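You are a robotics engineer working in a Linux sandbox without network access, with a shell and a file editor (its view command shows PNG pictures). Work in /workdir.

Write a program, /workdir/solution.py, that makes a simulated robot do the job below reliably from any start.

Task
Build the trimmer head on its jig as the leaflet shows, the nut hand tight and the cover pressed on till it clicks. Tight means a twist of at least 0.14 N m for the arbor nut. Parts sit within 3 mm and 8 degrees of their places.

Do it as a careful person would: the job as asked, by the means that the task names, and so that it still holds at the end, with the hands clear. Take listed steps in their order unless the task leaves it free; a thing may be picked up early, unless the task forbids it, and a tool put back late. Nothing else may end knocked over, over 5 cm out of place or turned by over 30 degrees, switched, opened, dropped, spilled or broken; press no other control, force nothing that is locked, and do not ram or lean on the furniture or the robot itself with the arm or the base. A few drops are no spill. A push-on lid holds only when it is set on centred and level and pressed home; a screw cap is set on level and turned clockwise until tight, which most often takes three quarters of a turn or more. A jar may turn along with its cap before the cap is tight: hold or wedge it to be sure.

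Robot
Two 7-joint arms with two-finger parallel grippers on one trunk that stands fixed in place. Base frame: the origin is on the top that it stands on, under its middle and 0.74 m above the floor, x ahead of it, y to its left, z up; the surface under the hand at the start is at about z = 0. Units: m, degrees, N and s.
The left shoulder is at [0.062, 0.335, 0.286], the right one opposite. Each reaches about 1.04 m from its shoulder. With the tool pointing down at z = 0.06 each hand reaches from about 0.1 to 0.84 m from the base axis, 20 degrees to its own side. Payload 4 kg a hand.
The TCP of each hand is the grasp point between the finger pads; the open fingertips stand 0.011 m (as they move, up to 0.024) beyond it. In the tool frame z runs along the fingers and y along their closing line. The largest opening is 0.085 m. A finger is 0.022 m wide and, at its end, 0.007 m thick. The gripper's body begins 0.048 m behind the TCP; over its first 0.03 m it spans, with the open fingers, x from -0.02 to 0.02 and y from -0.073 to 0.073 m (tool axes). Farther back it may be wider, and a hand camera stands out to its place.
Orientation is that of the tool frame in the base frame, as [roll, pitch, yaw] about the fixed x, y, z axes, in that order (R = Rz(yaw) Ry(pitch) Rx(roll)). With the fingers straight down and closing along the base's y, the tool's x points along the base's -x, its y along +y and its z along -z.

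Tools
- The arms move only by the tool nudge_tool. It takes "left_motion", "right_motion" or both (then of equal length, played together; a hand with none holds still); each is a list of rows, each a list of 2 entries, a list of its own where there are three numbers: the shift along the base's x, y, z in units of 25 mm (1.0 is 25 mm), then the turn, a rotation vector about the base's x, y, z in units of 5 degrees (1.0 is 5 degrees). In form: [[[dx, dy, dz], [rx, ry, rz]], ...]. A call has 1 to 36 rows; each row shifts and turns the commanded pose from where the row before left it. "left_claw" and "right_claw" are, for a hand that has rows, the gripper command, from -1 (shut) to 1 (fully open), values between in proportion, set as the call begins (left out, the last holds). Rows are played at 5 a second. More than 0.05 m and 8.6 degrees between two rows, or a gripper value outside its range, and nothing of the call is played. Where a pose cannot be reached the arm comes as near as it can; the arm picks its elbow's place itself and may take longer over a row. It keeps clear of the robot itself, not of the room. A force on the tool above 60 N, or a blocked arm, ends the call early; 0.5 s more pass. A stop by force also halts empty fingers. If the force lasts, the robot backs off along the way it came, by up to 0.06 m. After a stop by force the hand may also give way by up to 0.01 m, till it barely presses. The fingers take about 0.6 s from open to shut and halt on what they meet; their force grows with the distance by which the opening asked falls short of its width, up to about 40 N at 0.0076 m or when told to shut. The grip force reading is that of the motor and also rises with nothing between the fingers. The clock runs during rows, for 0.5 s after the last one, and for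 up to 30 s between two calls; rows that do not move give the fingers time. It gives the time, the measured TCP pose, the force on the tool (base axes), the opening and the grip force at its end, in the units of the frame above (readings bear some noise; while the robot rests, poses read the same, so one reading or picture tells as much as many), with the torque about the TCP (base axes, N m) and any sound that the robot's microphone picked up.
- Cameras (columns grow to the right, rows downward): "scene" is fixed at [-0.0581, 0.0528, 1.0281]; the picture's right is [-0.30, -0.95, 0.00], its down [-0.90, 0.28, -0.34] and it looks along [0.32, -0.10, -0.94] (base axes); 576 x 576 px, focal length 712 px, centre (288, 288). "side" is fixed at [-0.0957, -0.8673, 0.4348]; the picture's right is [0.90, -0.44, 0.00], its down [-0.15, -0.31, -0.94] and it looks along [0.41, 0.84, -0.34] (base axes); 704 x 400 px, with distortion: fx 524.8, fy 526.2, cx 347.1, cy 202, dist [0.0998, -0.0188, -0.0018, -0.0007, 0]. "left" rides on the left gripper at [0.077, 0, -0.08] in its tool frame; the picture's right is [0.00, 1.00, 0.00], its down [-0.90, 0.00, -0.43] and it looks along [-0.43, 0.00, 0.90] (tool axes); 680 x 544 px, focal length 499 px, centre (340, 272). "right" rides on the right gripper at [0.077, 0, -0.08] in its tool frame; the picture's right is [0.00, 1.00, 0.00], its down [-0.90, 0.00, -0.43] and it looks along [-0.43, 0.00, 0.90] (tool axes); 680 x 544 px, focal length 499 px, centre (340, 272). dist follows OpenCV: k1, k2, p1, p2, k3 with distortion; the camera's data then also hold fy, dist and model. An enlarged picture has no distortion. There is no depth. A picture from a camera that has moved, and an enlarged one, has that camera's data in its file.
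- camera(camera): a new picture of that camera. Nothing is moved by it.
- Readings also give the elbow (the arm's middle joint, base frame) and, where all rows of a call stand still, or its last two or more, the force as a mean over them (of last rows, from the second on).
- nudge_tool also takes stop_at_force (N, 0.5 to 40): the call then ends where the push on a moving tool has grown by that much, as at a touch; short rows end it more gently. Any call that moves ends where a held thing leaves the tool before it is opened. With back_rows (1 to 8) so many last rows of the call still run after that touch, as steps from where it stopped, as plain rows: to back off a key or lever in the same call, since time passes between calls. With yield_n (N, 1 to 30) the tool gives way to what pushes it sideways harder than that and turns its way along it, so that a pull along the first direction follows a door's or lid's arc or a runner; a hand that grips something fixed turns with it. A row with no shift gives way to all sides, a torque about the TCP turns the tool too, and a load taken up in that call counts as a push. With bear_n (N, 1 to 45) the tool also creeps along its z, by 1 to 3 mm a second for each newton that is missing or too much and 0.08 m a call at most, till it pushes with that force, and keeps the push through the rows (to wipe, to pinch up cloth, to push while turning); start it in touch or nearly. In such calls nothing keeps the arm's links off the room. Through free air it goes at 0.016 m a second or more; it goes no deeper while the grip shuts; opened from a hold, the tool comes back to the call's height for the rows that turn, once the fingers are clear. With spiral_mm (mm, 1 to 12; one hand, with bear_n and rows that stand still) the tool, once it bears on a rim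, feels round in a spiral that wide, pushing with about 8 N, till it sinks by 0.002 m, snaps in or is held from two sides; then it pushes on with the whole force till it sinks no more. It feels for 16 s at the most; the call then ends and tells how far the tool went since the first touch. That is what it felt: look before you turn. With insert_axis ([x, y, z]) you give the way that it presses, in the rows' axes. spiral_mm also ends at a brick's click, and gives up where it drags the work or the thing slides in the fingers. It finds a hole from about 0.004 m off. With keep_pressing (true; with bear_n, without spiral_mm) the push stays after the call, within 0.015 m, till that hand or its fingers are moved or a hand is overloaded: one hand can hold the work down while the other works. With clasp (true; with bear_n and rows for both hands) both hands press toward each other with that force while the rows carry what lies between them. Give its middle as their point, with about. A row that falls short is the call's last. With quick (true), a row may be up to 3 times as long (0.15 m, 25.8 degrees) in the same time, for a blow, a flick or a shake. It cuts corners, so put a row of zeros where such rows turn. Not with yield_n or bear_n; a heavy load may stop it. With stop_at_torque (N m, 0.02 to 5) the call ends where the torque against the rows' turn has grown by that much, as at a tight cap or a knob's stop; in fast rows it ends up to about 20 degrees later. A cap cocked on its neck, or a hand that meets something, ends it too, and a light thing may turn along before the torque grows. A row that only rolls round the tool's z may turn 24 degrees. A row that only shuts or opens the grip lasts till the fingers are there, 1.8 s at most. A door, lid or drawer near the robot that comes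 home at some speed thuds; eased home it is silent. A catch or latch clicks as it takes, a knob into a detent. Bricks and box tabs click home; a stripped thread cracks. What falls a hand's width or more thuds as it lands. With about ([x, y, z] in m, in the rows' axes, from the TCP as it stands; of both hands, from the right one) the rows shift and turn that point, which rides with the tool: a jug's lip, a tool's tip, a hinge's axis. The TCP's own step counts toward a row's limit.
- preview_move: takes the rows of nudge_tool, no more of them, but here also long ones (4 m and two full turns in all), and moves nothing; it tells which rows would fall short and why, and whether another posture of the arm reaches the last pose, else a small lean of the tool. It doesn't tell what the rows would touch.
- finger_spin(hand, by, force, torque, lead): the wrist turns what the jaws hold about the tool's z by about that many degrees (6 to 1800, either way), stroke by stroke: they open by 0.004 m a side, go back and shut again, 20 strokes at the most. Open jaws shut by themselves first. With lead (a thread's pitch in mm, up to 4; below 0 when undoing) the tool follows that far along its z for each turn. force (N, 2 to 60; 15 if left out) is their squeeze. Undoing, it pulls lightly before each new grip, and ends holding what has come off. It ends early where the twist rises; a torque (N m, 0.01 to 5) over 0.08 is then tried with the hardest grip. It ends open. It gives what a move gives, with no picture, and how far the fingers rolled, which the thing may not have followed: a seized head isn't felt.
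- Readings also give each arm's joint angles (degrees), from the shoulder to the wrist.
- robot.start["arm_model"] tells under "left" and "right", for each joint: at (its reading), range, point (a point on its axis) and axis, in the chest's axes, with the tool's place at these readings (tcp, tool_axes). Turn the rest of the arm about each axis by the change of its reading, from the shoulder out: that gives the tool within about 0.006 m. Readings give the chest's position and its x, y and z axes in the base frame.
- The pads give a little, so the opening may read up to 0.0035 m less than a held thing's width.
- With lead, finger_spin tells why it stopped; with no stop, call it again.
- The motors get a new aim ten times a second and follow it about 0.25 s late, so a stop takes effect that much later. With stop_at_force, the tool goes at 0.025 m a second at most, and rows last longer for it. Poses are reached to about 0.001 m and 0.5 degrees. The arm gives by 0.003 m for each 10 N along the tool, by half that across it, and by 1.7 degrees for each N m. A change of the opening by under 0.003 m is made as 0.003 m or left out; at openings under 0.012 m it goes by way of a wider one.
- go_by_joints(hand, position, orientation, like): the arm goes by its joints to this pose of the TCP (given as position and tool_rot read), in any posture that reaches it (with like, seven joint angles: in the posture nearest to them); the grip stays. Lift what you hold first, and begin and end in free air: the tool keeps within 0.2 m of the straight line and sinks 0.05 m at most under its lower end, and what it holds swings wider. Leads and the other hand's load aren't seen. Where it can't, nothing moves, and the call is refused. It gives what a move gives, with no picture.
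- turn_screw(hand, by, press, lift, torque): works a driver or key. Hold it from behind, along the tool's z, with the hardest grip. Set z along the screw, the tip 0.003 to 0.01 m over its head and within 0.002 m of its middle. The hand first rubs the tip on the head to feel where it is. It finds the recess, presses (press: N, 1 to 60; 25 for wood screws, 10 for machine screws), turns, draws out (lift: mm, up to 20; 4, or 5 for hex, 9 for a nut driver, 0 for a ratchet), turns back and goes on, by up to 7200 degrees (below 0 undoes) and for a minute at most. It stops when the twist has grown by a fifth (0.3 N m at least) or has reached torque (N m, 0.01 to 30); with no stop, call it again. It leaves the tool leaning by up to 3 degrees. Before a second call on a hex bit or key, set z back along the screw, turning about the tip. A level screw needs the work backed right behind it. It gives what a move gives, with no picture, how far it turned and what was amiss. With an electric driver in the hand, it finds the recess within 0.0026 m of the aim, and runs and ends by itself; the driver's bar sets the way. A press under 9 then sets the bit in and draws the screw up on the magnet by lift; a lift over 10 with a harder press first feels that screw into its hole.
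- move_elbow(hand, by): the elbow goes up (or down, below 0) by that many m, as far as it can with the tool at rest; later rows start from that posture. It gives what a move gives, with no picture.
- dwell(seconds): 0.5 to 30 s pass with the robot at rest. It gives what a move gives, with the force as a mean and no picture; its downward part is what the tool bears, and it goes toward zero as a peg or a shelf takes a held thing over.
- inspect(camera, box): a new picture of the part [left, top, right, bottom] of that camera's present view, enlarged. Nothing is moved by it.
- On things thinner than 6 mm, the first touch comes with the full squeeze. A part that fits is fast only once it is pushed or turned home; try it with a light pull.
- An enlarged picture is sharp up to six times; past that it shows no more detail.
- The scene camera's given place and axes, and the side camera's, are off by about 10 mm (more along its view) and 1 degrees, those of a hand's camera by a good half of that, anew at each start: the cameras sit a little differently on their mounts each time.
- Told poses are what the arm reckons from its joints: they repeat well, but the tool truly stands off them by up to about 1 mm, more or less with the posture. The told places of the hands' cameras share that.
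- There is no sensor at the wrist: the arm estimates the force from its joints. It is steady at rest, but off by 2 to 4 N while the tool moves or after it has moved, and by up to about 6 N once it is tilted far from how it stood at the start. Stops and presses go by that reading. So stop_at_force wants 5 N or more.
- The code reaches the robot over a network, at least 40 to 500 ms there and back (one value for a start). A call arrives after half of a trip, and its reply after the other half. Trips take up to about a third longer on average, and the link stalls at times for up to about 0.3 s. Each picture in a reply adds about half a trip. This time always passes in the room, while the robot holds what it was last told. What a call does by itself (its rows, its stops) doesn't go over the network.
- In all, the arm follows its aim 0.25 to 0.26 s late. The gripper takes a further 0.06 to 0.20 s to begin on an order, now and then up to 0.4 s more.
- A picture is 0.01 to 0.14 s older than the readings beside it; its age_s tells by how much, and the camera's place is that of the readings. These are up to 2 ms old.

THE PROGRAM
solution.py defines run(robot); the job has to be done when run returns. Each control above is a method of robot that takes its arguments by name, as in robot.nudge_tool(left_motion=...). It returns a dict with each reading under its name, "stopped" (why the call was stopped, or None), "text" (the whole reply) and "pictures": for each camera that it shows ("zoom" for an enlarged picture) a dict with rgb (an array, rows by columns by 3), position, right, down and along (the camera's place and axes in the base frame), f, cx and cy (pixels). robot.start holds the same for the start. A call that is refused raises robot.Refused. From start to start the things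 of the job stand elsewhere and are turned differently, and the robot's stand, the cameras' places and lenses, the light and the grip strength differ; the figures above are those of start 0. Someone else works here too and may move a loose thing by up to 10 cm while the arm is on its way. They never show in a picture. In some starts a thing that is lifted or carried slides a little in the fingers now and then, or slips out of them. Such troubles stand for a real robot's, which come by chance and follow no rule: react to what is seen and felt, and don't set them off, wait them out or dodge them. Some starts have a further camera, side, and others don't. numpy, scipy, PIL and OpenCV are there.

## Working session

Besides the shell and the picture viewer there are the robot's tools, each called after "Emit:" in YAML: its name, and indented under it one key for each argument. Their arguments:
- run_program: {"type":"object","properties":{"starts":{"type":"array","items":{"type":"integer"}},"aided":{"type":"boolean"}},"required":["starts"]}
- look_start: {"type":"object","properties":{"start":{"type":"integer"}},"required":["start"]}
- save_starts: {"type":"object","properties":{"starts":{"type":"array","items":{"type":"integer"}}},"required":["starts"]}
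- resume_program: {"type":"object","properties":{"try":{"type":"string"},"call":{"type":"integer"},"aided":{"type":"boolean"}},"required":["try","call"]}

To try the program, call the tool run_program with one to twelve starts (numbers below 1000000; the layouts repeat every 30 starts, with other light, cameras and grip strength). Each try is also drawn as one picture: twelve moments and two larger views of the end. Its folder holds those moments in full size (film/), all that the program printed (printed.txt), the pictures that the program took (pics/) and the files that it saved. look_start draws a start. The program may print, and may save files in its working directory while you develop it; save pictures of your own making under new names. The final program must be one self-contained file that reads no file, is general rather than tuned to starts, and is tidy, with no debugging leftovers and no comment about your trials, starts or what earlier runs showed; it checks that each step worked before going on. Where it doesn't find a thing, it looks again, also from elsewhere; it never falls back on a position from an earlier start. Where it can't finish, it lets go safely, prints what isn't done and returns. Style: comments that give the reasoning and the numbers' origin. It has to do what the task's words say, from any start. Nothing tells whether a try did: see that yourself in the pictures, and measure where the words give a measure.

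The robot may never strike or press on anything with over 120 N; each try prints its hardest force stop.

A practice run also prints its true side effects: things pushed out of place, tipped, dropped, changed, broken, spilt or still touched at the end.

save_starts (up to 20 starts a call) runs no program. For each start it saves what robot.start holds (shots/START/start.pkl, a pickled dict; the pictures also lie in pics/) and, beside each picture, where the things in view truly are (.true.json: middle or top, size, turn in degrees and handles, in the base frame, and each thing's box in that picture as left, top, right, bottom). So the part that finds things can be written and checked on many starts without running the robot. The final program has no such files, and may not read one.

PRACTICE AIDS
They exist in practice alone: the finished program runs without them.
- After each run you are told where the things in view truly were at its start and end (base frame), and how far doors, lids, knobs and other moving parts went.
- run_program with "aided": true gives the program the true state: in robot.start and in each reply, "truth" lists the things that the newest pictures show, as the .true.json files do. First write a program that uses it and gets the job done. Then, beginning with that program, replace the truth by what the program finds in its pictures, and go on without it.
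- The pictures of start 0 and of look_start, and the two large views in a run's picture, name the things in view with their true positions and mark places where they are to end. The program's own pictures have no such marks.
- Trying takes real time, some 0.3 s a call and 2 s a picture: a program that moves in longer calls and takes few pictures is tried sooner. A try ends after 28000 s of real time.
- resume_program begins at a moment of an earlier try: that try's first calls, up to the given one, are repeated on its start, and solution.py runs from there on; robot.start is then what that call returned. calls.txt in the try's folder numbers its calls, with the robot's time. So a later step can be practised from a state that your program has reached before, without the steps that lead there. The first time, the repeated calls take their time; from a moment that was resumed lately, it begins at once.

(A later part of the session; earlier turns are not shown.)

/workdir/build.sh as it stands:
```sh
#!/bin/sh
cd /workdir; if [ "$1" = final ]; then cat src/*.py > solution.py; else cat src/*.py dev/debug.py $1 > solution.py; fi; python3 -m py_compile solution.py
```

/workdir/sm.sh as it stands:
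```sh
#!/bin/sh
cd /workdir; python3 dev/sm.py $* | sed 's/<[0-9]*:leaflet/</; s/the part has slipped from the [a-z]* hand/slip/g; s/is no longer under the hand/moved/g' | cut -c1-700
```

View /workdir/runs/053_start180/film.png

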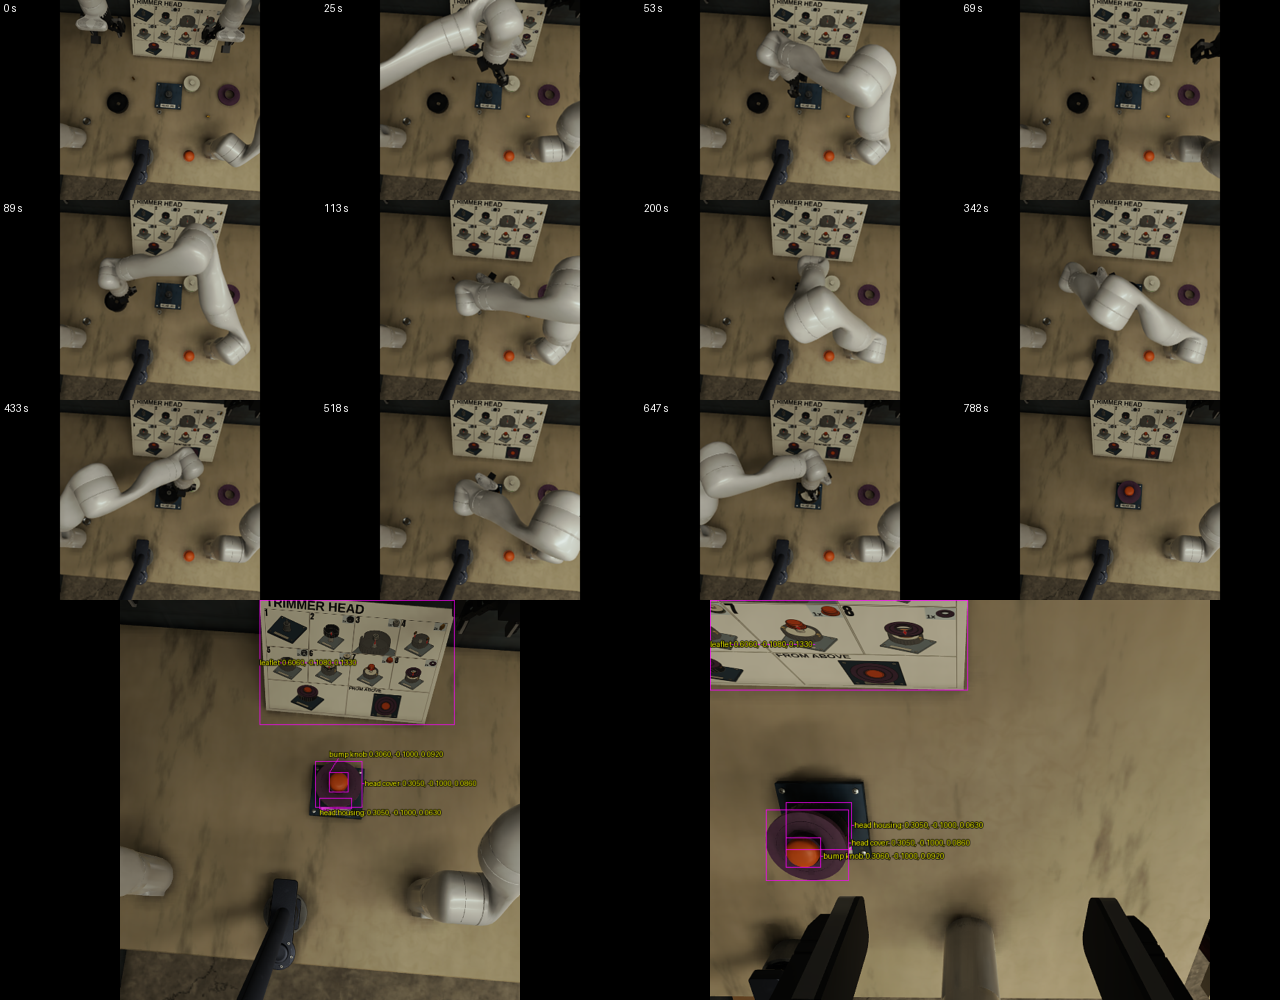

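Emit:
run_program:
  starts: [192,193,194,195,196,197,198,199,200,201,202,203]

```text
start 192: the program ran to its end; ended at 751 s after 384 calls; force stops 0; side effects: none; picture: runs/054_start192/film.png
truly, at the start (base frame, m): head housing middle [0.296, 0.287, 0.018], turned 114.0 degrees; line eyelet middle [0.124, -0.088, 0.008], turned 95.0 degrees; line eyelet middle [0.387, 0.052, 0.008], turned -15.0 degrees; head spring middle [0.152, 0.332, 0.012], turned -122.0 degrees; wound spool middle [0.135, 0.117, 0.018], turned 120.0 degrees; bump knob middle [0.308, -0.021, 0.014], turned -106.0 degrees; arbor nut middle [0.37, -0.009, 0.008], turned 113.0 degrees; head cover middle [0.293, -0.217, 0.01], turned -76.0 degrees; leaflet middle [0.588, 0.064, 0.133], turned -102.0 degrees
truly, at the end (base frame, m): head housing middle [0.305, 0.1, 0.063], turned 90.0 degrees; line eyelet middle [0.305, 0.052, 0.073], turned 90.0 degrees; line eyelet middle [0.304, 0.147, 0.073], turned -90.0 degrees; head spring middle [0.304, 0.1, 0.061], turned -120.0 degrees; wound spool middle [0.304, 0.099, 0.071], turned 121.0 degrees; bump knob middle [0.304, 0.099, 0.091], turned -105.0 degrees; arbor nut middle [0.305, 0.1, 0.061], turned 103.0 degrees; head cover middle [0.305, 0.1, 0.086], turned -76.0 degrees; leaflet middle [0.588, 0.064, 0.133], turned -102.0 degrees
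Trying again, as the housing is no longer under the hand.
The trimmer head is built.

start 193: the program ran to its end; ended at 599 s after 294 calls; force stops 0; side effects: none; picture: runs/054_start193/film.png
truly, at the start (base frame, m): head housing middle [0.334, 0.296, 0.018], turned 118.0 degrees; line eyelet middle [0.43, -0.283, 0.008], turned 69.0 degrees; line eyelet middle [0.267, -0.21, 0.008], turned 98.0 degrees; head spring middle [0.171, 0.202, 0.012], turned -1.0 degrees; wound spool middle [0.107, -0.059, 0.018], turned -101.0 degrees; bump knob middle [0.253, -0.111, 0.014], turned -114.0 degrees; arbor nut middle [0.295, -0.289, 0.008], turned -157.0 degrees; head cover middle [0.423, -0.395, 0.01], turned 14.0 degrees; leaflet middle [0.584, 0.063, 0.133], turned -91.0 degrees
truly, at the end (base frame, m): head housing middle [0.355, 0.0, 0.063], turned 90.0 degrees; line eyelet middle [0.355, -0.048, 0.073], turned 90.0 degrees; line eyelet middle [0.355, 0.047, 0.073], turned 90.0 degrees; head spring middle [0.356, 0.0, 0.061], turned -1.0 degrees; wound spool middle [0.355, 0.0, 0.071], turned -101.0 degrees; bump knob middle [0.355, -0.001, 0.091], turned -113.0 degrees; arbor nut middle [0.355, 0.0, 0.061], turned -153.0 degrees; head cover middle [0.355, 0.0, 0.086], turned 14.0 degrees; leaflet middle [0.584, 0.063, 0.133], turned -91.0 degrees
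The trimmer head is built.

start 194: the program ran to its end; ended at 598 s after 293 calls; force stops 0; side effects: none; picture: runs/054_start194/film.png
truly, at the start (base frame, m): head housing middle [0.367, 0.244, 0.018], turned -37.0 degrees; line eyelet middle [0.342, -0.252, 0.008], turned -140.0 degrees; line eyelet middle [0.412, -0.107, 0.008], turned 60.0 degrees; head spring middle [0.121, 0.247, 0.012], turned 170.0 degrees; wound spool middle [0.309, -0.134, 0.018], turned 160.0 degrees; bump knob middle [0.044, -0.194, 0.014], turned 7.0 degrees; arbor nut middle [0.194, 0.167, 0.008], turned 105.0 degrees; head cover middle [0.452, -0.306, 0.01], turned 108.0 degrees; leaflet middle [0.616, 0.071, 0.133], turned -91.0 degrees
truly, at the end (base frame, m): head housing middle [0.305, 0.05, 0.063], turned -90.0 degrees; line eyelet middle [0.305, 0.002, 0.073], turned -90.0 degrees; line eyelet middle [0.305, 0.097, 0.073], turned 90.0 degrees; head spring middle [0.305, 0.049, 0.061], turned 170.0 degrees; wound spool middle [0.305, 0.05, 0.071], turned 160.0 degrees; bump knob middle [0.306, 0.049, 0.091], turned 22.0 degrees; arbor nut middle [0.305, 0.05, 0.061], turned 100.0 degrees; head cover middle [0.305, 0.05, 0.086], turned 108.0 degrees
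The trimmer head is built.

start 195: the program ran to its end; ended at 826 s after 355 calls; force stops 0; side effects: none; picture: runs/054_start195/film.png
truly, at the start (base frame, m): head housing middle [0.412, 0.076, 0.018], turned -15.0 degrees; line eyelet middle [0.44, -0.123, 0.008], turned 175.0 degrees; line eyelet middle [0.345, -0.267, 0.008], turned -37.0 degrees; head spring middle [0.29, 0.105, 0.012], turned 52.0 degrees; wound spool middle [0.123, 0.002, 0.018], turned -66.0 degrees; bump knob middle [0.219, -0.441, 0.014], turned -17.0 degrees; arbor nut middle [0.348, 0.258, 0.008], turned -169.0 degrees; head cover middle [0.451, -0.298, 0.01], turned -175.0 degrees; leaflet middle [0.63, -0.006, 0.133], turned -90.0 degrees
truly, at the end (base frame, m): head housing middle [0.355, -0.1, 0.063], turned -90.0 degrees; line eyelet middle [0.355, -0.052, 0.073], turned 90.0 degrees; line eyelet middle [0.354, -0.148, 0.073], turned 91.0 degrees; head spring middle [0.355, -0.1, 0.061], turned 52.0 degrees; wound spool middle [0.355, -0.1, 0.071], turned -66.0 degrees; bump knob middle [0.355, -0.1, 0.091], turned 14.0 degrees; arbor nut middle [0.355, -0.1, 0.061], turned -168.0 degrees; head cover middle [0.355, -0.1, 0.086], turned -175.0 degrees
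Trying again, as the part has slipped from the left hand.
Trying again, as the knob is no longer under the hand.
The trimmer head is built.

start 196: the program ran to its end; ended at 692 s after 320 calls; force stops 0; side effects: none; picture: runs/054_start196/film.png
truly, at the start (base frame, m): head housing middle [0.366, 0.267, 0.018], turned 52.0 degrees; line eyelet middle [0.402, 0.1, 0.008], turned 159.0 degrees; line eyelet middle [0.259, -0.011, 0.008], turned 16.0 degrees; head spring middle [0.206, -0.019, 0.012], turned 126.0 degrees; wound spool middle [0.35, -0.224, 0.018], turned -31.0 degrees; bump knob middle [0.181, -0.229, 0.014], turned 9.0 degrees; arbor nut middle [0.23, 0.11, 0.008], turned -6.0 degrees; head cover middle [0.531, -0.251, 0.01], turned -81.0 degrees; leaflet middle [0.635, 0.12, 0.133], turned -85.0 degrees
truly, at the end (base frame, m): head housing middle [0.355, 0.0, 0.063], turned 90.0 degrees; line eyelet middle [0.355, 0.048, 0.073], turned 90.0 degrees; line eyelet middle [0.354, -0.047, 0.073], turned 90.0 degrees; head spring middle [0.354, 0.0, 0.061], turned 126.0 degrees; wound spool middle [0.355, 0.0, 0.072], turned -31.0 degrees; bump knob middle [0.355, -0.001, 0.092], turned 9.0 degrees; arbor nut middle [0.355, 0.0, 0.061], turned -18.0 degrees; head cover middle [0.355, 0.0, 0.086], turned -81.0 degrees; leaflet middle [0.635, 0.12, 0.133], turned -85.0 degrees
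Trying again, as the part has slipped from the left hand.
The trimmer head is built.

start 197: the program ran to its end; ended at 724 s after 564 calls; force stops 0; side effects: none; picture: runs/054_start197/film.png
truly, at the start (base frame, m): head housing middle [0.372, 0.132, 0.018], turned -164.0 degrees; line eyelet middle [0.357, -0.257, 0.008], turned -11.0 degrees; line eyelet middle [0.27, 0.06, 0.008], turned -99.0 degrees; head spring middle [0.162, -0.006, 0.012], turned -115.0 degrees; wound spool middle [0.165, -0.126, 0.018], turned 109.0 degrees; bump knob middle [0.18, -0.354, 0.014], turned 114.0 degrees; arbor nut middle [0.313, -0.222, 0.008], turned -175.0 degrees; head cover middle [0.336, -0.404, 0.01], turned -63.0 degrees; leaflet middle [0.641, -0.014, 0.133], turned -88.0 degrees
truly, at the end (base frame, m): head housing middle [0.355, -0.05, 0.063], turned -90.0 degrees; line eyelet middle [0.355, -0.099, 0.073], turned 90.0 degrees; line eyelet middle [0.356, -0.003, 0.073], turned -90.0 degrees; head spring middle [0.356, -0.051, 0.061], turned -110.0 degrees; wound spool middle [0.356, -0.05, 0.071], turned 112.0 degrees; bump knob middle [0.356, -0.051, 0.091], turned 106.0 degrees; arbor nut middle [0.355, -0.05, 0.061], turned 177.0 degrees; head cover middle [0.355, -0.05, 0.086], turned -62.0 degrees
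Trying again, as the part has slipped from the left hand.
Trying again, as the part has slipped from the left hand.
Trying again, as the part has slipped from the left hand.
Trying again, as the part has slipped from the left hand.
The trimmer head is built.

start 198: the program ran to its end; ended at 623 s after 308 calls; force stops 0; side effects: none; picture: runs/054_start198/film.png
truly, at the start (base frame, m): head housing middle [0.323, 0.251, 0.018], turned 123.0 degrees; line eyelet middle [0.258, 0.114, 0.008], turned -27.0 degrees; line eyelet middle [0.31, -0.037, 0.008], turned -31.0 degrees; head spring middle [0.417, 0.471, 0.012], turned -46.0 degrees; wound spool middle [0.205, -0.166, 0.018], turned 13.0 degrees; bump knob middle [0.167, 0.047, 0.014], turned -136.0 degrees; arbor nut middle [0.365, -0.023, 0.008], turned 6.0 degrees; head cover middle [0.364, -0.182, 0.01], turned -89.0 degrees; leaflet middle [0.567, 0.101, 0.133], turned -88.0 degrees
truly, at the end (base frame, m): head housing middle [0.356, 0.1, 0.063], turned 90.0 degrees; line eyelet middle [0.355, 0.148, 0.073], turned -90.0 degrees; line eyelet middle [0.356, 0.052, 0.073], turned -90.0 degrees; head spring middle [0.356, 0.101, 0.061], turned -45.0 degrees; wound spool middle [0.356, 0.1, 0.071], turned 14.0 degrees; bump knob middle [0.356, 0.1, 0.091], turned -135.0 degrees; arbor nut middle [0.355, 0.1, 0.061], turned -1.0 degrees; head cover middle [0.356, 0.1, 0.086], turned -88.0 degrees; leaflet middle [0.567, 0.101, 0.133], turned -88.0 degrees
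Trying again, as the spring is no longer under the hand.
The trimmer head is built.

start 199: the program ran to its end; ended at 542 s after 288 calls; force stops 0; side effects: none; picture: runs/054_start199/film.png
truly, at the start (base frame, m): head housing middle [0.678, -0.126, 0.018], turned 119.0 degrees; line eyelet middle [0.387, 0.019, 0.008], turned 42.0 degrees; line eyelet middle [0.444, -0.033, 0.008], turned 37.0 degrees; head spring middle [0.671, 0.202, 0.012], turned -157.0 degrees; wound spool middle [0.568, 0.154, 0.018], turned 159.0 degrees; bump knob middle [0.459, 0.116, 0.014], turned -120.0 degrees; arbor nut middle [0.675, 0.259, 0.008], turned -168.0 degrees; head cover middle [0.174, -0.106, 0.01], turned 160.0 degrees; leaflet middle [0.67, -0.326, 0.133], turned -179.0 degrees
truly, at the end (base frame, m): head housing middle [0.55, -0.005, 0.063], turned -178.0 degrees; line eyelet middle [0.503, -0.007, 0.073], turned 2.0 degrees; line eyelet middle [0.598, -0.004, 0.073], turned 2.0 degrees; head spring middle [0.55, -0.005, 0.061], turned -160.0 degrees; wound spool middle [0.55, -0.005, 0.071], turned 159.0 degrees; bump knob middle [0.55, -0.005, 0.091], turned -120.0 degrees; arbor nut middle [0.55, -0.005, 0.061], turned -169.0 degrees; head cover middle [0.55, -0.005, 0.086], turned 160.0 degrees; leaflet middle [0.67, -0.326, 0.133], turned -179.0 degrees
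Trying again, as the spring is no longer under the hand.
The trimmer head is built.

start 200: the program ran to its end; ended at 761 s after 518 calls; force stops 0; side effects: none; picture: runs/054_start200/film.png
truly, at the start (base frame, m): head housing middle [0.149, -0.017, 0.018], turned 75.0 degrees; line eyelet middle [0.275, -0.06, 0.008], turned 164.0 degrees; line eyelet middle [0.303, -0.228, 0.008], turned -1.0 degrees; head spring middle [0.255, 0.127, 0.012], turned 162.0 degrees; wound spool middle [0.389, 0.023, 0.018], turned 51.0 degrees; bump knob middle [0.213, -0.266, 0.014], turned 90.0 degrees; arbor nut middle [0.156, 0.078, 0.008], turned -96.0 degrees; head cover middle [0.533, -0.32, 0.01], turned 61.0 degrees; leaflet middle [0.66, 0.031, 0.133], turned -95.0 degrees
truly, at the end (base frame, m): head housing middle [0.355, -0.1, 0.063], turned 90.0 degrees; line eyelet middle [0.355, -0.052, 0.073], turned 89.0 degrees; line eyelet middle [0.355, -0.147, 0.073], turned 88.0 degrees; head spring middle [0.355, -0.1, 0.061], turned 164.0 degrees; wound spool middle [0.355, -0.1, 0.071], turned 49.0 degrees; bump knob middle [0.355, -0.1, 0.091], turned 89.0 degrees; arbor nut middle [0.355, -0.1, 0.061], turned -108.0 degrees; head cover middle [0.355, -0.1, 0.086], turned 61.0 degrees
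The trimmer head is built.

start 201: the program ran to its end; ended at 628 s after 305 calls; force stops 0; side effects: none; picture: runs/054_start201/film.png
truly, at the start (base frame, m): head housing middle [0.723, -0.048, 0.018], turned -106.0 degrees; line eyelet middle [0.419, 0.098, 0.008], turned 180.0 degrees; line eyelet middle [0.563, 0.152, 0.008], turned -104.0 degrees; head spring middle [0.794, 0.182, 0.012], turned -38.0 degrees; wound spool middle [0.437, 0.008, 0.018], turned 85.0 degrees; bump knob middle [0.362, 0.167, 0.014], turned 83.0 degrees; arbor nut middle [0.422, -0.126, 0.008], turned 59.0 degrees; head cover middle [0.197, 0.055, 0.01], turned 99.0 degrees; leaflet middle [0.561, -0.295, 0.133], turned -177.0 degrees
truly, at the end (base frame, m): head housing middle [0.55, -0.005, 0.063], turned 0.0 degrees; line eyelet middle [0.502, -0.004, 0.073], turned 180.0 degrees; line eyelet middle [0.599, -0.004, 0.073], turned 180.0 degrees; head spring middle [0.55, -0.004, 0.061], turned -38.0 degrees; wound spool middle [0.55, -0.004, 0.071], turned 85.0 degrees; bump knob middle [0.55, -0.004, 0.091], turned 83.0 degrees; arbor nut middle [0.55, -0.005, 0.061], turned 57.0 degrees; head cover middle [0.55, -0.005, 0.086], turned 100.0 degrees; leaflet middle [0.561, -0.295, 0.133], turned -177.0 degrees
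The trimmer head is built.

start 202: the program ran to its end; ended at 563 s after 273 calls; force stops 0; side effects: none; picture: runs/054_start202/film.png
truly, at the start (base frame, m): head housing middle [0.315, 0.075, 0.018], turned -63.0 degrees; line eyelet middle [0.153, 0.164, 0.008], turned 52.0 degrees; line eyelet middle [0.397, -0.428, 0.008], turned 59.0 degrees; head spring middle [0.147, -0.04, 0.012], turned 170.0 degrees; wound spool middle [0.109, -0.205, 0.018], turned -177.0 degrees; bump knob middle [0.299, -0.176, 0.014], turned 150.0 degrees; arbor nut middle [0.216, 0.215, 0.008], turned -169.0 degrees; head cover middle [0.341, -0.341, 0.01], turned 178.0 degrees; leaflet middle [0.526, -0.022, 0.133], turned -82.0 degrees
truly, at the end (base frame, m): head housing middle [0.305, -0.05, 0.063], turned -90.0 degrees; line eyelet middle [0.305, -0.003, 0.073], turned 90.0 degrees; line eyelet middle [0.305, -0.098, 0.073], turned 90.0 degrees; head spring middle [0.306, -0.05, 0.061], turned 170.0 degrees; wound spool middle [0.305, -0.05, 0.071], turned -177.0 degrees; bump knob middle [0.306, -0.05, 0.091], turned 151.0 degrees; arbor nut middle [0.305, -0.05, 0.061], turned -168.0 degrees; head cover middle [0.305, -0.05, 0.086], turned 179.0 degrees
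The trimmer head is built.

start 203: the program ran to its end; ended at 661 s after 347 calls; force stops 0; side effects: none; picture: runs/054_start203/film.png
truly, at the start (base frame, m): head housing middle [0.63, 0.203, 0.018], turned -120.0 degrees; line eyelet middle [0.31, 0.045, 0.008], turned -34.0 degrees; line eyelet middle [0.403, 0.071, 0.008], turned -152.0 degrees; head spring middle [0.868, -0.044, 0.012], turned -88.0 degrees; wound spool middle [0.373, 0.197, 0.018], turned -112.0 degrees; bump knob middle [0.448, -0.052, 0.014], turned 64.0 degrees; arbor nut middle [0.508, 0.128, 0.008], turned -7.0 degrees; head cover middle [0.29, -0.205, 0.01], turned 155.0 degrees; leaflet middle [0.639, -0.285, 0.133], turned 177.0 degrees
truly, at the end (base frame, m): head housing middle [0.55, -0.006, 0.063], turned -179.0 degrees; line eyelet middle [0.598, -0.004, 0.073], turned 1.0 degrees; line eyelet middle [0.503, -0.007, 0.073], turned -178.0 degrees; head spring middle [0.551, -0.005, 0.061], turned -78.0 degrees; wound spool middle [0.55, -0.005, 0.071], turned -123.0 degrees; bump knob middle [0.551, -0.005, 0.091], turned 65.0 degrees; arbor nut middle [0.55, -0.005, 0.061], turned -3.0 degrees; head cover middle [0.55, -0.006, 0.086], turned 155.0 degrees; leaflet middle [0.639, -0.285, 0.133], turned 177.0 degrees
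Trying again, as the part has slipped from the left hand.
Trying again, as the part has slipped from the right hand.
Trying again, as the part has slipped from the right hand.
The trimmer head is built.
```

```bash
cd /workdir && ./sm.sh 054; grep -c "lowered False" runs/054*/log.txt | grep -v ":0"
```

```text
054_start192  < [586. 64.] -12 loose 7> hou:r6 [54:the housing moved] hou:l14 SP | nut:l7 | eye:l8 L.60 SP g4.5! L.63 SP | eye:l109 eye:l8 | spr:r115 spr:r5 | spo:r11 | kno:r4 | cov:l8 *snap* |
054_start193  < [578. 62.] -2 loose 8> hou:r5 | nut:l11 SP | eye:r8 | eye:l8 | spr:r21 | spo:l8 | kno:l4 | cov:r8 *snap* |
054_start194  < [621. 67.] -2 loose 8> hou:l4 L.57 L.61 | nut:r13 SP | eye:l7 | eye:l8 | spr:r114 spr:r4 | spo:l8 | kno:l28 | cov:r8 *snap* |
054_start195  < [632. -7.] 0 loose 8> hou:l4 [38:slip] x8/.70v87 hou:l7 L.62 | nut:r9 | eye:l11 | eye:r105 eye:r8 | spr:r4 | spo:r8 | kno:r117 [227:the knob moved] kno:r117 kno:r5 | cov:r8 *snap* |
054_start196  < [637. 120.] 5 loose 8> hou:l4 L.59 [45:slip] hou:r4 | nut:r7 | eye:r7 | eye:l106 eye:l7 | spr:r4 | spo:l8 | kno:l24 | cov:r8 *snap* |
054_start197  < [641. -10.] 2 loose 8> hou:r4 | nut:l7 *thud* [64:slip] nut:l7 | eye:l8 | eye:l10 | spr:l4 | spo:l10 SP |~~~ kno:l117 [313:slip] x1/.93v86~~~ kno:l118 [426:slip] kno:l25 [445:slip] kno:l4 SP | cov:r20 *snap* |
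054_start198  < [567. 103.] 2 loose 8> hou:r5 L.64 | nut:r7 | eye:r7 | eye:r105 eye:r7 | spr:l4 [151:the spring moved] spr:l13 | spo:l11 | kno:r4 | cov:l8 *snap* |
054_start199  < [ 667. -327.] -89 loose 8> hou:r4 SP | nut:l7 | eye:l7 | eye:l25 | spr:l4 [144:the spring moved] spr:l4 | spo:l8 | kno:l4 | cov:l8 *snap* |
054_start200  < [659. 27.] -5 loose 8> hou:r4 | nut:r7 SP | eye:l8 L.60 L.59 | eye:r117 L.62 eye:r7 | spr:r4 | spo:l8 SP g3.1! SP |~~~ kno:l111 kno:l5 L.64 | cov:r8 *snap* |
054_start201  < [ 562. -294.] -87 loose 8> hou:r10 | nut:r7 SP | eye:l7 | eye:r8 L.58 L.57 SP | spr:l109 spr:l4 | spo:l8 | kno:l4 | cov:r8 *snap* |
054_start202  < [526. -28.] 9 loose 8> hou:l4 L.55 L.53 | nut:r20 | eye:r7 | eye:r21 | spr:l4 | spo:l34 | kno:l4 | cov:r24 *snap* |
054_start203  < [ 638. -284.] -93 loose 8> hou:l4 | nut:l7 *thud* [66:slip] nut:l7 | eye:l8 | eye:r7 | spr:r119 spr:r6 | spo:r8 [197:slip] spo:r8 [211:slip] x1/.90v45 spo:r8 SP | kno:r4 | cov:l8 *snap* |
runs/054_start192/log.txt:1
runs/054_start200/log.txt:1
```

```bash
cd /workdir && for s in 192 200; do echo == $s; grep -B7 -A12 "lowered False" runs/054_start$s/log.txt | sed "s/{'stopped': 'stopped in row.*'the left tool went sin'/{went/" | cut -c1-170; done; for s in 197 200; do awk '{print $4}' runs/054_start$s/calls.txt | sort | uniq -c | tr '\n' ' '; echo; grep "no way" runs/054_start$s/log.txt | sed -n '1p;40p;100p' | cut -c1-300; done
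```

```text
== 192
load [ -3.1 -0.6 -33.9 -0.5 1.5 -178.3] 0.66 #26
. l 439.0 travel/cruise [309.5 52.6 128.7] h-1 t1 F [ 0. -2. -1.] w7.2 J[ 25 27 -30 114 17 44 -64] E-75
load [ -5.4 -0.9 -35.5 0.1 -14.3 -179. ] 0.60 #27
seat [ 1.6 0.5 0. 0. 0. -0.6]
. l 441.4 settle/move [299.9 52. 120.2] h-1 t14 F [ 1. -1. -3.] w7.2
. l 443.6 lower/feel [300.3 52.2 108.6] h-1 t14 F [-0. -0. -0.] w7.2 {'stopped': 'touch'}
. l 454.8 lower/stay [297.8 52.3 105.2] h-0 t15 F [-1. -1. -0.] w7.2 {went: '[-0.0024, 0.0001, -0.0035]'}
lowered False gap 4.5 [-2.2 -0.6]
. l 455.7 fit/move [298. 52.4 135.2] h-0 t15 F [ 0. -1. -2.] w7.2
. l 456.7 fit/move [300.2 52.1 130.7] h-1 t14 F [-1. -1. -2.] w7.2
load [ -6.9 -0.9 -37.8 0. -10.5 -178.7] 0.63 #28
seat [ 1.4 0.5 0. 0. 0. -0.5]
. l 458.8 settle/move [304.2 52.3 122.2] h-1 t11 F [-1. 0. -0.] w7.2
. l 461.2 lower/feel [303.8 52.5 109.7] h-1 t11 F [-1. -1. 1.] w7.2 {'stopped': 'touch'}
. l 472.3 lower/stay [299.8 52.2 104.5] h-1 t11 F [ 0. -0. -0.] w7.2 {went: '[-0.0039, -0.0002, -0.0052]'}
lowered True gap 1.1 [-4. -0.6]
. l 474.5 push_home/stay [300. 52. 104.2] h-0 t10 F [-3. 2. 12.] w7.2
. l 476.7 set_jaws/stay [300.1 52. 104.2] h-0 t10 F [-1. -1. -1.] w16.8
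. l 477.6 fit/let_go [292.7 52.5 143. ] h-0 t11 F [ 0. 0. -2.] w16.8
fit check_seated eyelet [ 304.4 52.2 65.1 -0.1 -0.3 -179.8] 0.90 #29
== 200
load [ 1. -0.1 -49.1 -0.2 -0. 45.1] 0.80 #34
seat [-0.6 0.6 -0. 0. 0. -0. ]
. l 524.8 settle/move [354.4 -98.4 133.8] h-46 t0 F [-1. 1. 0.] w24.0
. l 525.7 settle/move [353.7 -99.9 134.2] h-46 t1 F [-1. 1. 0.] w24.0
. l 526.7 settle/move [353.6 -97.7 133.9] h-46 t0 F [-0. 1. -0.] w24.0
. l 530.2 lower/feel [353.4 -99.5 113.7] h-46 t0 F [0. 2. 0.] w24.0 {'stopped': 'touch'}
. l 534.5 lower/stay [354.6 -99.4 105.8] h-46 t2 F [-1. 3. 1.] w24.0 {went: '[0.001, 0.0003, -0.0076]'}
lowered False gap 3.1 [ 2.1 -0.5]
. l 535.6 fit/move [354.2 -99.8 136.4] h-46 t2 F [-3. 1. -0.] w24.0
. l 536.6 fit/move [354.3 -98.6 144. ] h-46 t0 F [-2. 1. -2.] w24.0
load [ 1. -0. -49.1 -0.3 -0.1 45.1] 0.80 #35
seat [-0.3 0.5 -0. 0. 0. -0. ]
. l 538.9 settle/move [354.3 -98.8 133.6] h-46 t0 F [-2. 1. 0.] w24.0
. l 543.1 lower/feel [353.6 -99. 106.5] h-46 t0 F [-2. 1. 0.] w24.0 {'stopped': 'touch'}
. l 560.5 lower/stay [ 354.3 -101.2 102.6] h-45 t0 F [2. 4. 5.] w23.5 {'the left tool went sin': '[0.0004, -0.0019, -0.003]'}
lowered True gap -0.2 [ 0.4 -2.1]
. l 562.6 push_home/stay [ 354.2 -101.2 102.6] h-45 t0 F [ 0. 6. 11.] w23.5
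. l 565.2 set_jaws/stay [ 353.9 -101.2 102.6] h-45 t0 F [ 0. 1. -0.] w33.7
. l 566.2 fit/let_go [ 351.6 -102.7 140.6] h-46 t0 F [-0. 0. -1.] w33.7
fit check_seated spool [ 354.4 -101.1 53.3 -0.1 0.2 -0.7] 0.81 #36
     36 camera       3 finger_spin       2 go_by_joints      73 inspect     193 nudge_tool     257 preview_move 
no way l 4 [ 182. -359. 27.] h-75 t0 left hand would fall short: row 9, 10, 11, 12, 13, 14, 15, 16 (row 9: the arm would meet the other arm; short by 0.056 m and 4.0 degrees; no clear posture reaches the last pose from here; it does with the tool turned by [-26.0, 15
no way l 3 [ 182. -359. 27.] h60 t0 left hand would fall short: row 8, 9, 10, 11 (row 8: the arm would meet the other arm; short by 0.004 m and 1.0 degrees; no clear posture reaches the last pose from here; it does with the tool turned by [-26.0, 15.0, 0.0] degrees
no way l 3 [ 182. -359. 27.] h-90 t0 left hand would fall short: row 8, 9, 10, 11 (row 8: the arm would meet the other arm; short by 0.006 m and 1.0 degrees; no clear posture reaches the last pose from here; it does with the tool turned by [-21.0, 21.0, 0.0] degrees
     34 camera       3 finger_spin       2 go_by_joints      57 inspect     184 nudge_tool     238 preview_move 
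no way l 2 [ 212. -267. 27.] h-75 t0 left hand would fall short: row 4 (row 4: the arm would meet the other arm; short by 0.025 m and 3.0 degrees; another posture of the arm reaches the last pose)
no way l 3 [ 212. -267. 27.] h15 t0 left hand would fall short: row 11, 12 (row 11: the arm would meet the other arm; short by 0.036 m and 5.0 degrees; another posture of the arm reaches the last pose)
no way l 3 [ 212. -267. 27.] h-90 t0 left hand would fall short: row 11, 12 (row 11: the arm would meet the other arm; short by 0.036 m and 4.0 degrees; another posture of the arm reaches the last pose)
```

```bash
cd /workdir && ./build.sh final && python3 dev/lint.py | head -3; wc -l solution.py; grep -n "open(\|imwrite\|pickle\|development\|truth\|_log\|TODO" solution.py; grep -n -i "start [0-9]\|trial\|earlier run\|practice\|debug" solution.py; grep -n "print(" solution.py; awk 'length>100' solution.py | wc -l; head -12 solution.py
```

```text
unused ['run', '_', '__init__']
undefined set()
local solid {'x'}
2191 solution.py
2160:                print(f"Trying again, as {setback}.")
2186:        print("The trimmer head is built.")
2189:        print(f"Stopped, as {setback}. Not fitted: {left}.")
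0
"""Build the trimmer head on its jig: housing, nut, two eyelets, spring, spool, knob, cover.

The scene camera finds the jig and the parts by colour and outline. Each hand camera is
then calibrated on the jig and measures each part three times: where it lies, how it sits
in the fingers, and how it sits in the head. Parts are lowered by touch, searched in where
they catch, and pressed home. A part that can't be gripped the way it is fitted (too far,
hemmed in, fallen over) is first stood upright on a free spot; one that lies upside down
is passed from hand to hand.
"""

import copy
import itertools
```

Emit:
run_program:
  starts: [204,205,206,207,208,209,1210,2311,3412,4513,5614,6715]

```text
start 204: the program ran to its end; ended at 648 s after 395 calls; force stops 0; side effects: none; picture: runs/055_start204/film.png
truly, at the start (base frame, m): head housing middle [0.624, 0.235, 0.018], turned 67.0 degrees; line eyelet middle [0.605, -0.027, 0.008], turned -53.0 degrees; line eyelet middle [0.239, -0.033, 0.008], turned -66.0 degrees; head spring middle [0.678, 0.042, 0.012], turned -85.0 degrees; wound spool middle [0.196, 0.205, 0.018], turned 115.0 degrees; bump knob middle [0.41, 0.189, 0.014], turned -165.0 degrees; arbor nut middle [0.552, 0.033, 0.008], turned 58.0 degrees; head cover middle [0.215, -0.193, 0.01], turned 5.0 degrees; leaflet middle [0.563, -0.283, 0.133], turned 172.0 degrees
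truly, at the end (base frame, m): head housing middle [0.45, -0.006, 0.063], turned 0.0 degrees; line eyelet middle [0.498, -0.005, 0.073], turned 0.0 degrees; head spring middle [0.451, -0.006, 0.061], turned -85.0 degrees; wound spool middle [0.45, -0.006, 0.071], turned 113.0 degrees; bump knob middle [0.45, -0.005, 0.091], turned -166.0 degrees; arbor nut middle [0.45, -0.005, 0.061], turned 37.0 degrees; head cover middle [0.45, -0.006, 0.086], turned 4.0 degrees; leaflet middle [0.563, -0.283, 0.133], turned 172.0 degrees
Trying again, as the spool is no longer under the hand.
The trimmer head is built.

start 205: the program ran to its end; ended at 711 s after 434 calls; force stops 0; side effects: none; picture: runs/055_start205/film.png
truly, at the start (base frame, m): head housing middle [0.136, 0.161, 0.018], turned -130.0 degrees; line eyelet middle [0.112, -0.246, 0.008], turned -40.0 degrees; line eyelet middle [0.39, -0.181, 0.008], turned 46.0 degrees; head spring middle [0.204, 0.319, 0.012], turned -109.0 degrees; wound spool middle [0.257, -0.06, 0.018], turned -157.0 degrees; bump knob middle [0.101, -0.144, 0.014], turned 36.0 degrees; arbor nut middle [0.301, 0.147, 0.008], turned 80.0 degrees; head cover middle [0.282, -0.296, 0.01], turned 83.0 degrees; leaflet middle [0.558, 0.167, 0.133], turned -96.0 degrees
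truly, at the end (base frame, m): head housing middle [0.255, 0.05, 0.063], turned -91.0 degrees; line eyelet middle [0.257, 0.098, 0.073], turned -91.0 degrees; line eyelet middle [0.255, 0.002, 0.073], turned 89.0 degrees; head spring middle [0.255, 0.05, 0.061], turned -112.0 degrees; wound spool middle [0.255, 0.049, 0.071], turned -156.0 degrees; bump knob middle [0.255, 0.049, 0.091], turned 36.0 degrees; arbor nut middle [0.255, 0.05, 0.061], turned 72.0 degrees; head cover middle [0.255, 0.05, 0.086], turned 83.0 degrees; leaflet middle [0.558, 0.167, 0.133], turned -96.0 degrees
The trimmer head is built.

start 206: the program ran to its end; ended at 705 s after 315 calls; force stops 0; side effects: none; picture: runs/055_start206/film.png
truly, at the start (base frame, m): head housing middle [0.405, 0.192, 0.018], turned -28.0 degrees; line eyelet middle [0.38, 0.058, 0.008], turned 47.0 degrees; line eyelet middle [0.211, -0.222, 0.008], turned 74.0 degrees; head spring middle [0.158, 0.094, 0.012], turned 90.0 degrees; wound spool middle [0.323, -0.089, 0.018], turned 12.0 degrees; bump knob middle [0.27, 0.149, 0.014], turned 5.0 degrees; arbor nut middle [0.288, 0.24, 0.008], turned -133.0 degrees; head cover middle [0.519, -0.173, 0.01], turned 100.0 degrees; leaflet middle [0.597, 0.127, 0.133], turned -91.0 degrees
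truly, at the end (base frame, m): head housing middle [0.305, 0.05, 0.063], turned -90.0 degrees; line eyelet middle [0.304, 0.098, 0.073], turned 90.0 degrees; line eyelet middle [0.305, 0.002, 0.073], turned 91.0 degrees; head spring middle [0.305, 0.05, 0.061], turned 91.0 degrees; wound spool middle [0.305, 0.05, 0.071], turned 13.0 degrees; bump knob middle [0.305, 0.051, 0.091], turned 6.0 degrees; arbor nut middle [0.305, 0.05, 0.061], turned -137.0 degrees; head cover middle [0.305, 0.05, 0.086], turned 100.0 degrees; leaflet middle [0.597, 0.127, 0.133], turned -91.0 degrees
The trimmer head is built.

start 207: the program ran to its end; ended at 551 s after 295 calls; force stops 0; side effects: none; picture: runs/055_start207/film.png
truly, at the start (base frame, m): head housing middle [0.194, 0.15, 0.018], turned 75.0 degrees; line eyelet middle [0.255, -0.101, 0.008], turned -34.0 degrees; line eyelet middle [0.188, -0.106, 0.008], turned 2.0 degrees; head spring middle [0.358, 0.353, 0.012], turned -1.0 degrees; wound spool middle [0.484, -0.052, 0.018], turned -33.0 degrees; bump knob middle [0.155, -0.169, 0.014], turned 67.0 degrees; arbor nut middle [0.347, -0.066, 0.008], turned -74.0 degrees; head cover middle [0.418, -0.292, 0.01], turned 169.0 degrees; leaflet middle [0.67, 0.147, 0.133], turned -90.0 degrees
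truly, at the end (base frame, m): head housing middle [0.355, 0.05, 0.063], turned 90.0 degrees; line eyelet middle [0.355, 0.097, 0.073], turned 90.0 degrees; line eyelet middle [0.355, 0.002, 0.073], turned 91.0 degrees; head spring middle [0.355, 0.049, 0.061], turned -1.0 degrees; wound spool middle [0.355, 0.05, 0.071], turned -34.0 degrees; bump knob middle [0.356, 0.049, 0.091], turned 65.0 degrees; arbor nut middle [0.355, 0.05, 0.061], turned -78.0 degrees; head cover middle [0.355, 0.05, 0.086], turned 169.0 degrees; leaflet middle [0.67, 0.147, 0.133], turned -90.0 degrees
Trying again, as the part has slipped from the right hand.
The trimmer head is built.

start 208: the program ran to its end; ended at 554 s after 282 calls; force stops 0; side effects: none; picture: runs/055_start208/film.png
truly, at the start (base frame, m): head housing middle [0.404, 0.216, 0.018], turned 50.0 degrees; line eyelet middle [0.546, -0.258, 0.008], turned 11.0 degrees; line eyelet middle [0.177, 0.09, 0.008], turned 92.0 degrees; head spring middle [0.145, 0.212, 0.012], turned -118.0 degrees; wound spool middle [0.221, -0.057, 0.018], turned -152.0 degrees; bump knob middle [0.098, -0.185, 0.014], turned 74.0 degrees; arbor nut middle [0.145, 0.038, 0.008], turned -39.0 degrees; head cover middle [0.376, -0.159, 0.01], turned -36.0 degrees; leaflet middle [0.617, 0.112, 0.133], turned -92.0 degrees
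truly, at the end (base frame, m): head housing middle [0.355, 0.0, 0.063], turned 90.0 degrees; line eyelet middle [0.355, -0.048, 0.073], turned 90.0 degrees; line eyelet middle [0.355, 0.048, 0.073], turned 89.0 degrees; head spring middle [0.355, 0.0, 0.061], turned -119.0 degrees; wound spool middle [0.355, 0.0, 0.071], turned -153.0 degrees; bump knob middle [0.355, 0.0, 0.091], turned 73.0 degrees; arbor nut middle [0.355, 0.0, 0.061], turned -49.0 degrees; head cover middle [0.355, 0.0, 0.086], turned -36.0 degrees; leaflet middle [0.617, 0.112, 0.133], turned -92.0 degrees
Trying again, as the housing is no longer under the hand.
The trimmer head is built.

start 209: the program ran to its end; ended at 559 s after 298 calls; force stops 0; side effects: none; picture: runs/055_start209/film.png
truly, at the start (base frame, m): head housing middle [0.588, 0.136, 0.018], turned 97.0 degrees; line eyelet middle [0.284, -0.032, 0.008], turned -155.0 degrees; line eyelet middle [0.563, 0.034, 0.008], turned -37.0 degrees; head spring middle [0.646, 0.014, 0.012], turned -114.0 degrees; wound spool middle [0.422, -0.125, 0.018], turned -88.0 degrees; bump knob middle [0.244, 0.202, 0.014], turned -45.0 degrees; arbor nut middle [0.292, 0.119, 0.008], turned -138.0 degrees; head cover middle [0.226, -0.129, 0.01], turned -170.0 degrees; leaflet middle [0.528, -0.299, 0.133], turned -175.0 degrees
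truly, at the end (base frame, m): head housing middle [0.45, -0.005, 0.063], turned -180.0 degrees; line eyelet middle [0.403, -0.005, 0.073], turned -179.0 degrees; line eyelet middle [0.498, -0.005, 0.073], turned 1.0 degrees; head spring middle [0.45, -0.005, 0.061], turned -118.0 degrees; wound spool middle [0.45, -0.006, 0.071], turned -89.0 degrees; bump knob middle [0.45, -0.006, 0.091], turned -44.0 degrees; arbor nut middle [0.45, -0.005, 0.061], turned -138.0 degrees; head cover middle [0.45, -0.005, 0.086], turned -168.0 degrees; leaflet middle [0.528, -0.299, 0.133], turned -175.0 degrees
Trying again, as the housing is no longer under the hand.
The trimmer head is built.

start 1210: the program ran to its end; ended at 758 s after 313 calls; force stops 0; side effects: none; picture: runs/055_start1210/film.png
truly, at the start (base frame, m): head housing middle [0.888, 0.042, 0.018], turned -106.0 degrees; line eyelet middle [0.474, 0.223, 0.008], turned -19.0 degrees; line eyelet middle [0.519, 0.131, 0.008], turned 176.0 degrees; head spring middle [0.775, 0.18, 0.012], turned -76.0 degrees; wound spool middle [0.651, 0.094, 0.018], turned -27.0 degrees; bump knob middle [0.421, 0.003, 0.014], turned -50.0 degrees; arbor nut middle [0.66, -0.124, 0.008], turned 26.0 degrees; head cover middle [0.32, 0.233, 0.01], turned -101.0 degrees; leaflet middle [0.719, -0.286, 0.133], turned 169.0 degrees
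truly, at the end (base frame, m): head housing middle [0.55, -0.005, 0.063], turned 0.0 degrees; line eyelet middle [0.598, -0.005, 0.073], turned 1.0 degrees; line eyelet middle [0.503, -0.006, 0.073], turned -179.0 degrees; head spring middle [0.551, -0.005, 0.061], turned -75.0 degrees; wound spool middle [0.55, -0.005, 0.071], turned -27.0 degrees; bump knob middle [0.55, -0.006, 0.091], turned -50.0 degrees; arbor nut middle [0.55, -0.005, 0.061], turned 27.0 degrees; head cover middle [0.55, -0.005, 0.086], turned -99.0 degrees; leaflet middle [0.719, -0.286, 0.133], turned 169.0 degrees
The trimmer head is built.

start 2311: the program ran to its end; ended at 708 s after 331 calls; force stops 0; side effects: none; picture: runs/055_start2311/film.png
truly, at the start (base frame, m): head housing middle [0.723, -0.032, 0.018], turned 120.0 degrees; line eyelet middle [0.478, -0.071, 0.008], turned 38.0 degrees; line eyelet middle [0.305, 0.093, 0.008], turned -122.0 degrees; head spring middle [0.688, 0.134, 0.012], turned -149.0 degrees; wound spool middle [0.388, 0.154, 0.018], turned -5.0 degrees; bump knob middle [0.579, 0.22, 0.014], turned -27.0 degrees; arbor nut middle [0.534, 0.151, 0.008], turned -84.0 degrees; head cover middle [0.197, 0.008, 0.01], turned 67.0 degrees; leaflet middle [0.63, -0.226, 0.133], turned 178.0 degrees
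truly, at the end (base frame, m): head housing middle [0.55, -0.006, 0.063], turned -179.0 degrees; line eyelet middle [0.598, -0.005, 0.073], turned 1.0 degrees; line eyelet middle [0.503, -0.006, 0.073], turned -179.0 degrees; head spring middle [0.55, -0.006, 0.061], turned -146.0 degrees; wound spool middle [0.55, -0.006, 0.071], turned -3.0 degrees; bump knob middle [0.551, -0.006, 0.091], turned -26.0 degrees; arbor nut middle [0.55, -0.005, 0.061], turned -93.0 degrees; head cover middle [0.55, -0.006, 0.086], turned 68.0 degrees; leaflet middle [0.63, -0.226, 0.133], turned 178.0 degrees
Trying again, as the housing is no longer under the hand.
The trimmer head is built.

start 3412: the program ran to its end; ended at 707 s after 316 calls; force stops 0; side effects: none; picture: runs/055_start3412/film.png
truly, at the start (base frame, m): head housing middle [0.315, 0.075, 0.018], turned -63.0 degrees; line eyelet middle [0.153, 0.164, 0.008], turned 52.0 degrees; line eyelet middle [0.397, -0.428, 0.008], turned 59.0 degrees; head spring middle [0.147, -0.04, 0.012], turned 170.0 degrees; wound spool middle [0.109, -0.205, 0.018], turned -177.0 degrees; bump knob middle [0.299, -0.176, 0.014], turned 150.0 degrees; arbor nut middle [0.216, 0.215, 0.008], turned -169.0 degrees; head cover middle [0.341, -0.341, 0.01], turned 178.0 degrees; leaflet middle [0.526, -0.022, 0.133], turned -82.0 degrees
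truly, at the end (base frame, m): head housing middle [0.305, -0.05, 0.063], turned -89.0 degrees; line eyelet middle [0.304, -0.002, 0.073], turned 90.0 degrees; line eyelet middle [0.305, -0.097, 0.073], turned 90.0 degrees; head spring middle [0.304, -0.05, 0.061], turned 172.0 degrees; wound spool middle [0.305, -0.049, 0.071], turned -177.0 degrees; bump knob middle [0.305, -0.05, 0.091], turned 150.0 degrees; arbor nut middle [0.305, -0.05, 0.061], turned -168.0 degrees; head cover middle [0.305, -0.05, 0.086], turned -173.0 degrees
Trying again, as the part has slipped from the left hand.
Trying again, as the part has slipped from the right hand.
The trimmer head is built.

start 4513: the program ran to its end; ended at 661 s after 305 calls; force stops 0; side effects: none; picture: runs/055_start4513/film.png
truly, at the start (base frame, m): head housing middle [0.334, 0.296, 0.018], turned 118.0 degrees; line eyelet middle [0.43, -0.283, 0.008], turned 69.0 degrees; line eyelet middle [0.267, -0.21, 0.008], turned 98.0 degrees; head spring middle [0.171, 0.202, 0.012], turned -1.0 degrees; wound spool middle [0.107, -0.059, 0.018], turned -101.0 degrees; bump knob middle [0.253, -0.111, 0.014], turned -114.0 degrees; arbor nut middle [0.295, -0.289, 0.008], turned -157.0 degrees; head cover middle [0.423, -0.395, 0.01], turned 14.0 degrees; leaflet middle [0.584, 0.063, 0.133], turned -91.0 degrees
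truly, at the end (base frame, m): head housing middle [0.355, 0.0, 0.063], turned 90.0 degrees; line eyelet middle [0.355, -0.047, 0.073], turned 90.0 degrees; line eyelet middle [0.356, 0.048, 0.073], turned 90.0 degrees; head spring middle [0.355, 0.001, 0.061], turned -1.0 degrees; wound spool middle [0.355, 0.001, 0.071], turned -101.0 degrees; bump knob middle [0.356, 0.001, 0.091], turned -114.0 degrees; arbor nut middle [0.355, 0.0, 0.061], turned -153.0 degrees; head cover middle [0.355, 0.0, 0.086], turned 15.0 degrees; leaflet middle [0.584, 0.063, 0.133], turned -91.0 degrees
Trying again, as the eyelet can't be made out between the fingers.
The trimmer head is built.

start 5614: the program ran to its end; ended at 643 s after 311 calls; force stops 0; side effects: none; picture: runs/055_start5614/film.png
truly, at the start (base frame, m): head housing middle [0.175, 0.109, 0.018], turned -165.0 degrees; line eyelet middle [0.401, 0.013, 0.008], turned 46.0 degrees; line eyelet middle [0.222, -0.083, 0.008], turned 59.0 degrees; head spring middle [0.251, 0.379, 0.012], turned -115.0 degrees; wound spool middle [0.34, -0.173, 0.018], turned -85.0 degrees; bump knob middle [0.2, -0.177, 0.014], turned -3.0 degrees; arbor nut middle [0.232, -0.282, 0.008], turned -88.0 degrees; head cover middle [0.345, -0.394, 0.01], turned -160.0 degrees; leaflet middle [0.569, 0.073, 0.133], turned -99.0 degrees
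truly, at the end (base frame, m): head housing middle [0.305, -0.05, 0.063], turned -90.0 degrees; line eyelet middle [0.304, -0.002, 0.073], turned 90.0 degrees; line eyelet middle [0.306, -0.098, 0.073], turned 90.0 degrees; head spring middle [0.305, -0.05, 0.061], turned -85.0 degrees; wound spool middle [0.305, -0.05, 0.072], turned -85.0 degrees; bump knob middle [0.305, -0.051, 0.092], turned -3.0 degrees; arbor nut middle [0.305, -0.05, 0.061], turned -92.0 degrees; head cover middle [0.305, -0.05, 0.086], turned -159.0 degrees; leaflet middle [0.569, 0.073, 0.133], turned -99.0 degrees
The trimmer head is built.

start 6715: the program ran to its end; ended at 644 s after 442 calls; force stops 0; side effects: none; picture: runs/055_start6715/film.png
truly, at the start (base frame, m): head housing middle [0.136, 0.161, 0.018], turned -130.0 degrees; line eyelet middle [0.112, -0.246, 0.008], turned -40.0 degrees; line eyelet middle [0.39, -0.181, 0.008], turned 46.0 degrees; head spring middle [0.204, 0.319, 0.012], turned -109.0 degrees; wound spool middle [0.257, -0.06, 0.018], turned -157.0 degrees; bump knob middle [0.101, -0.144, 0.014], turned 36.0 degrees; arbor nut middle [0.301, 0.147, 0.008], turned 80.0 degrees; head cover middle [0.282, -0.296, 0.01], turned 83.0 degrees; leaflet middle [0.558, 0.167, 0.133], turned -96.0 degrees
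truly, at the end (base frame, m): head housing middle [0.255, 0.05, 0.063], turned -89.0 degrees; line eyelet middle [0.255, 0.097, 0.073], turned -90.0 degrees; line eyelet middle [0.256, 0.002, 0.073], turned 91.0 degrees; head spring middle [0.255, 0.049, 0.061], turned -108.0 degrees; wound spool middle [0.255, 0.049, 0.071], turned -156.0 degrees; bump knob middle [0.255, 0.049, 0.091], turned 38.0 degrees; arbor nut middle [0.255, 0.05, 0.061], turned 72.0 degrees; head cover middle [0.255, 0.05, 0.086], turned 84.0 degrees; leaflet middle [0.558, 0.167, 0.133], turned -96.0 degrees
The trimmer head is built.
```

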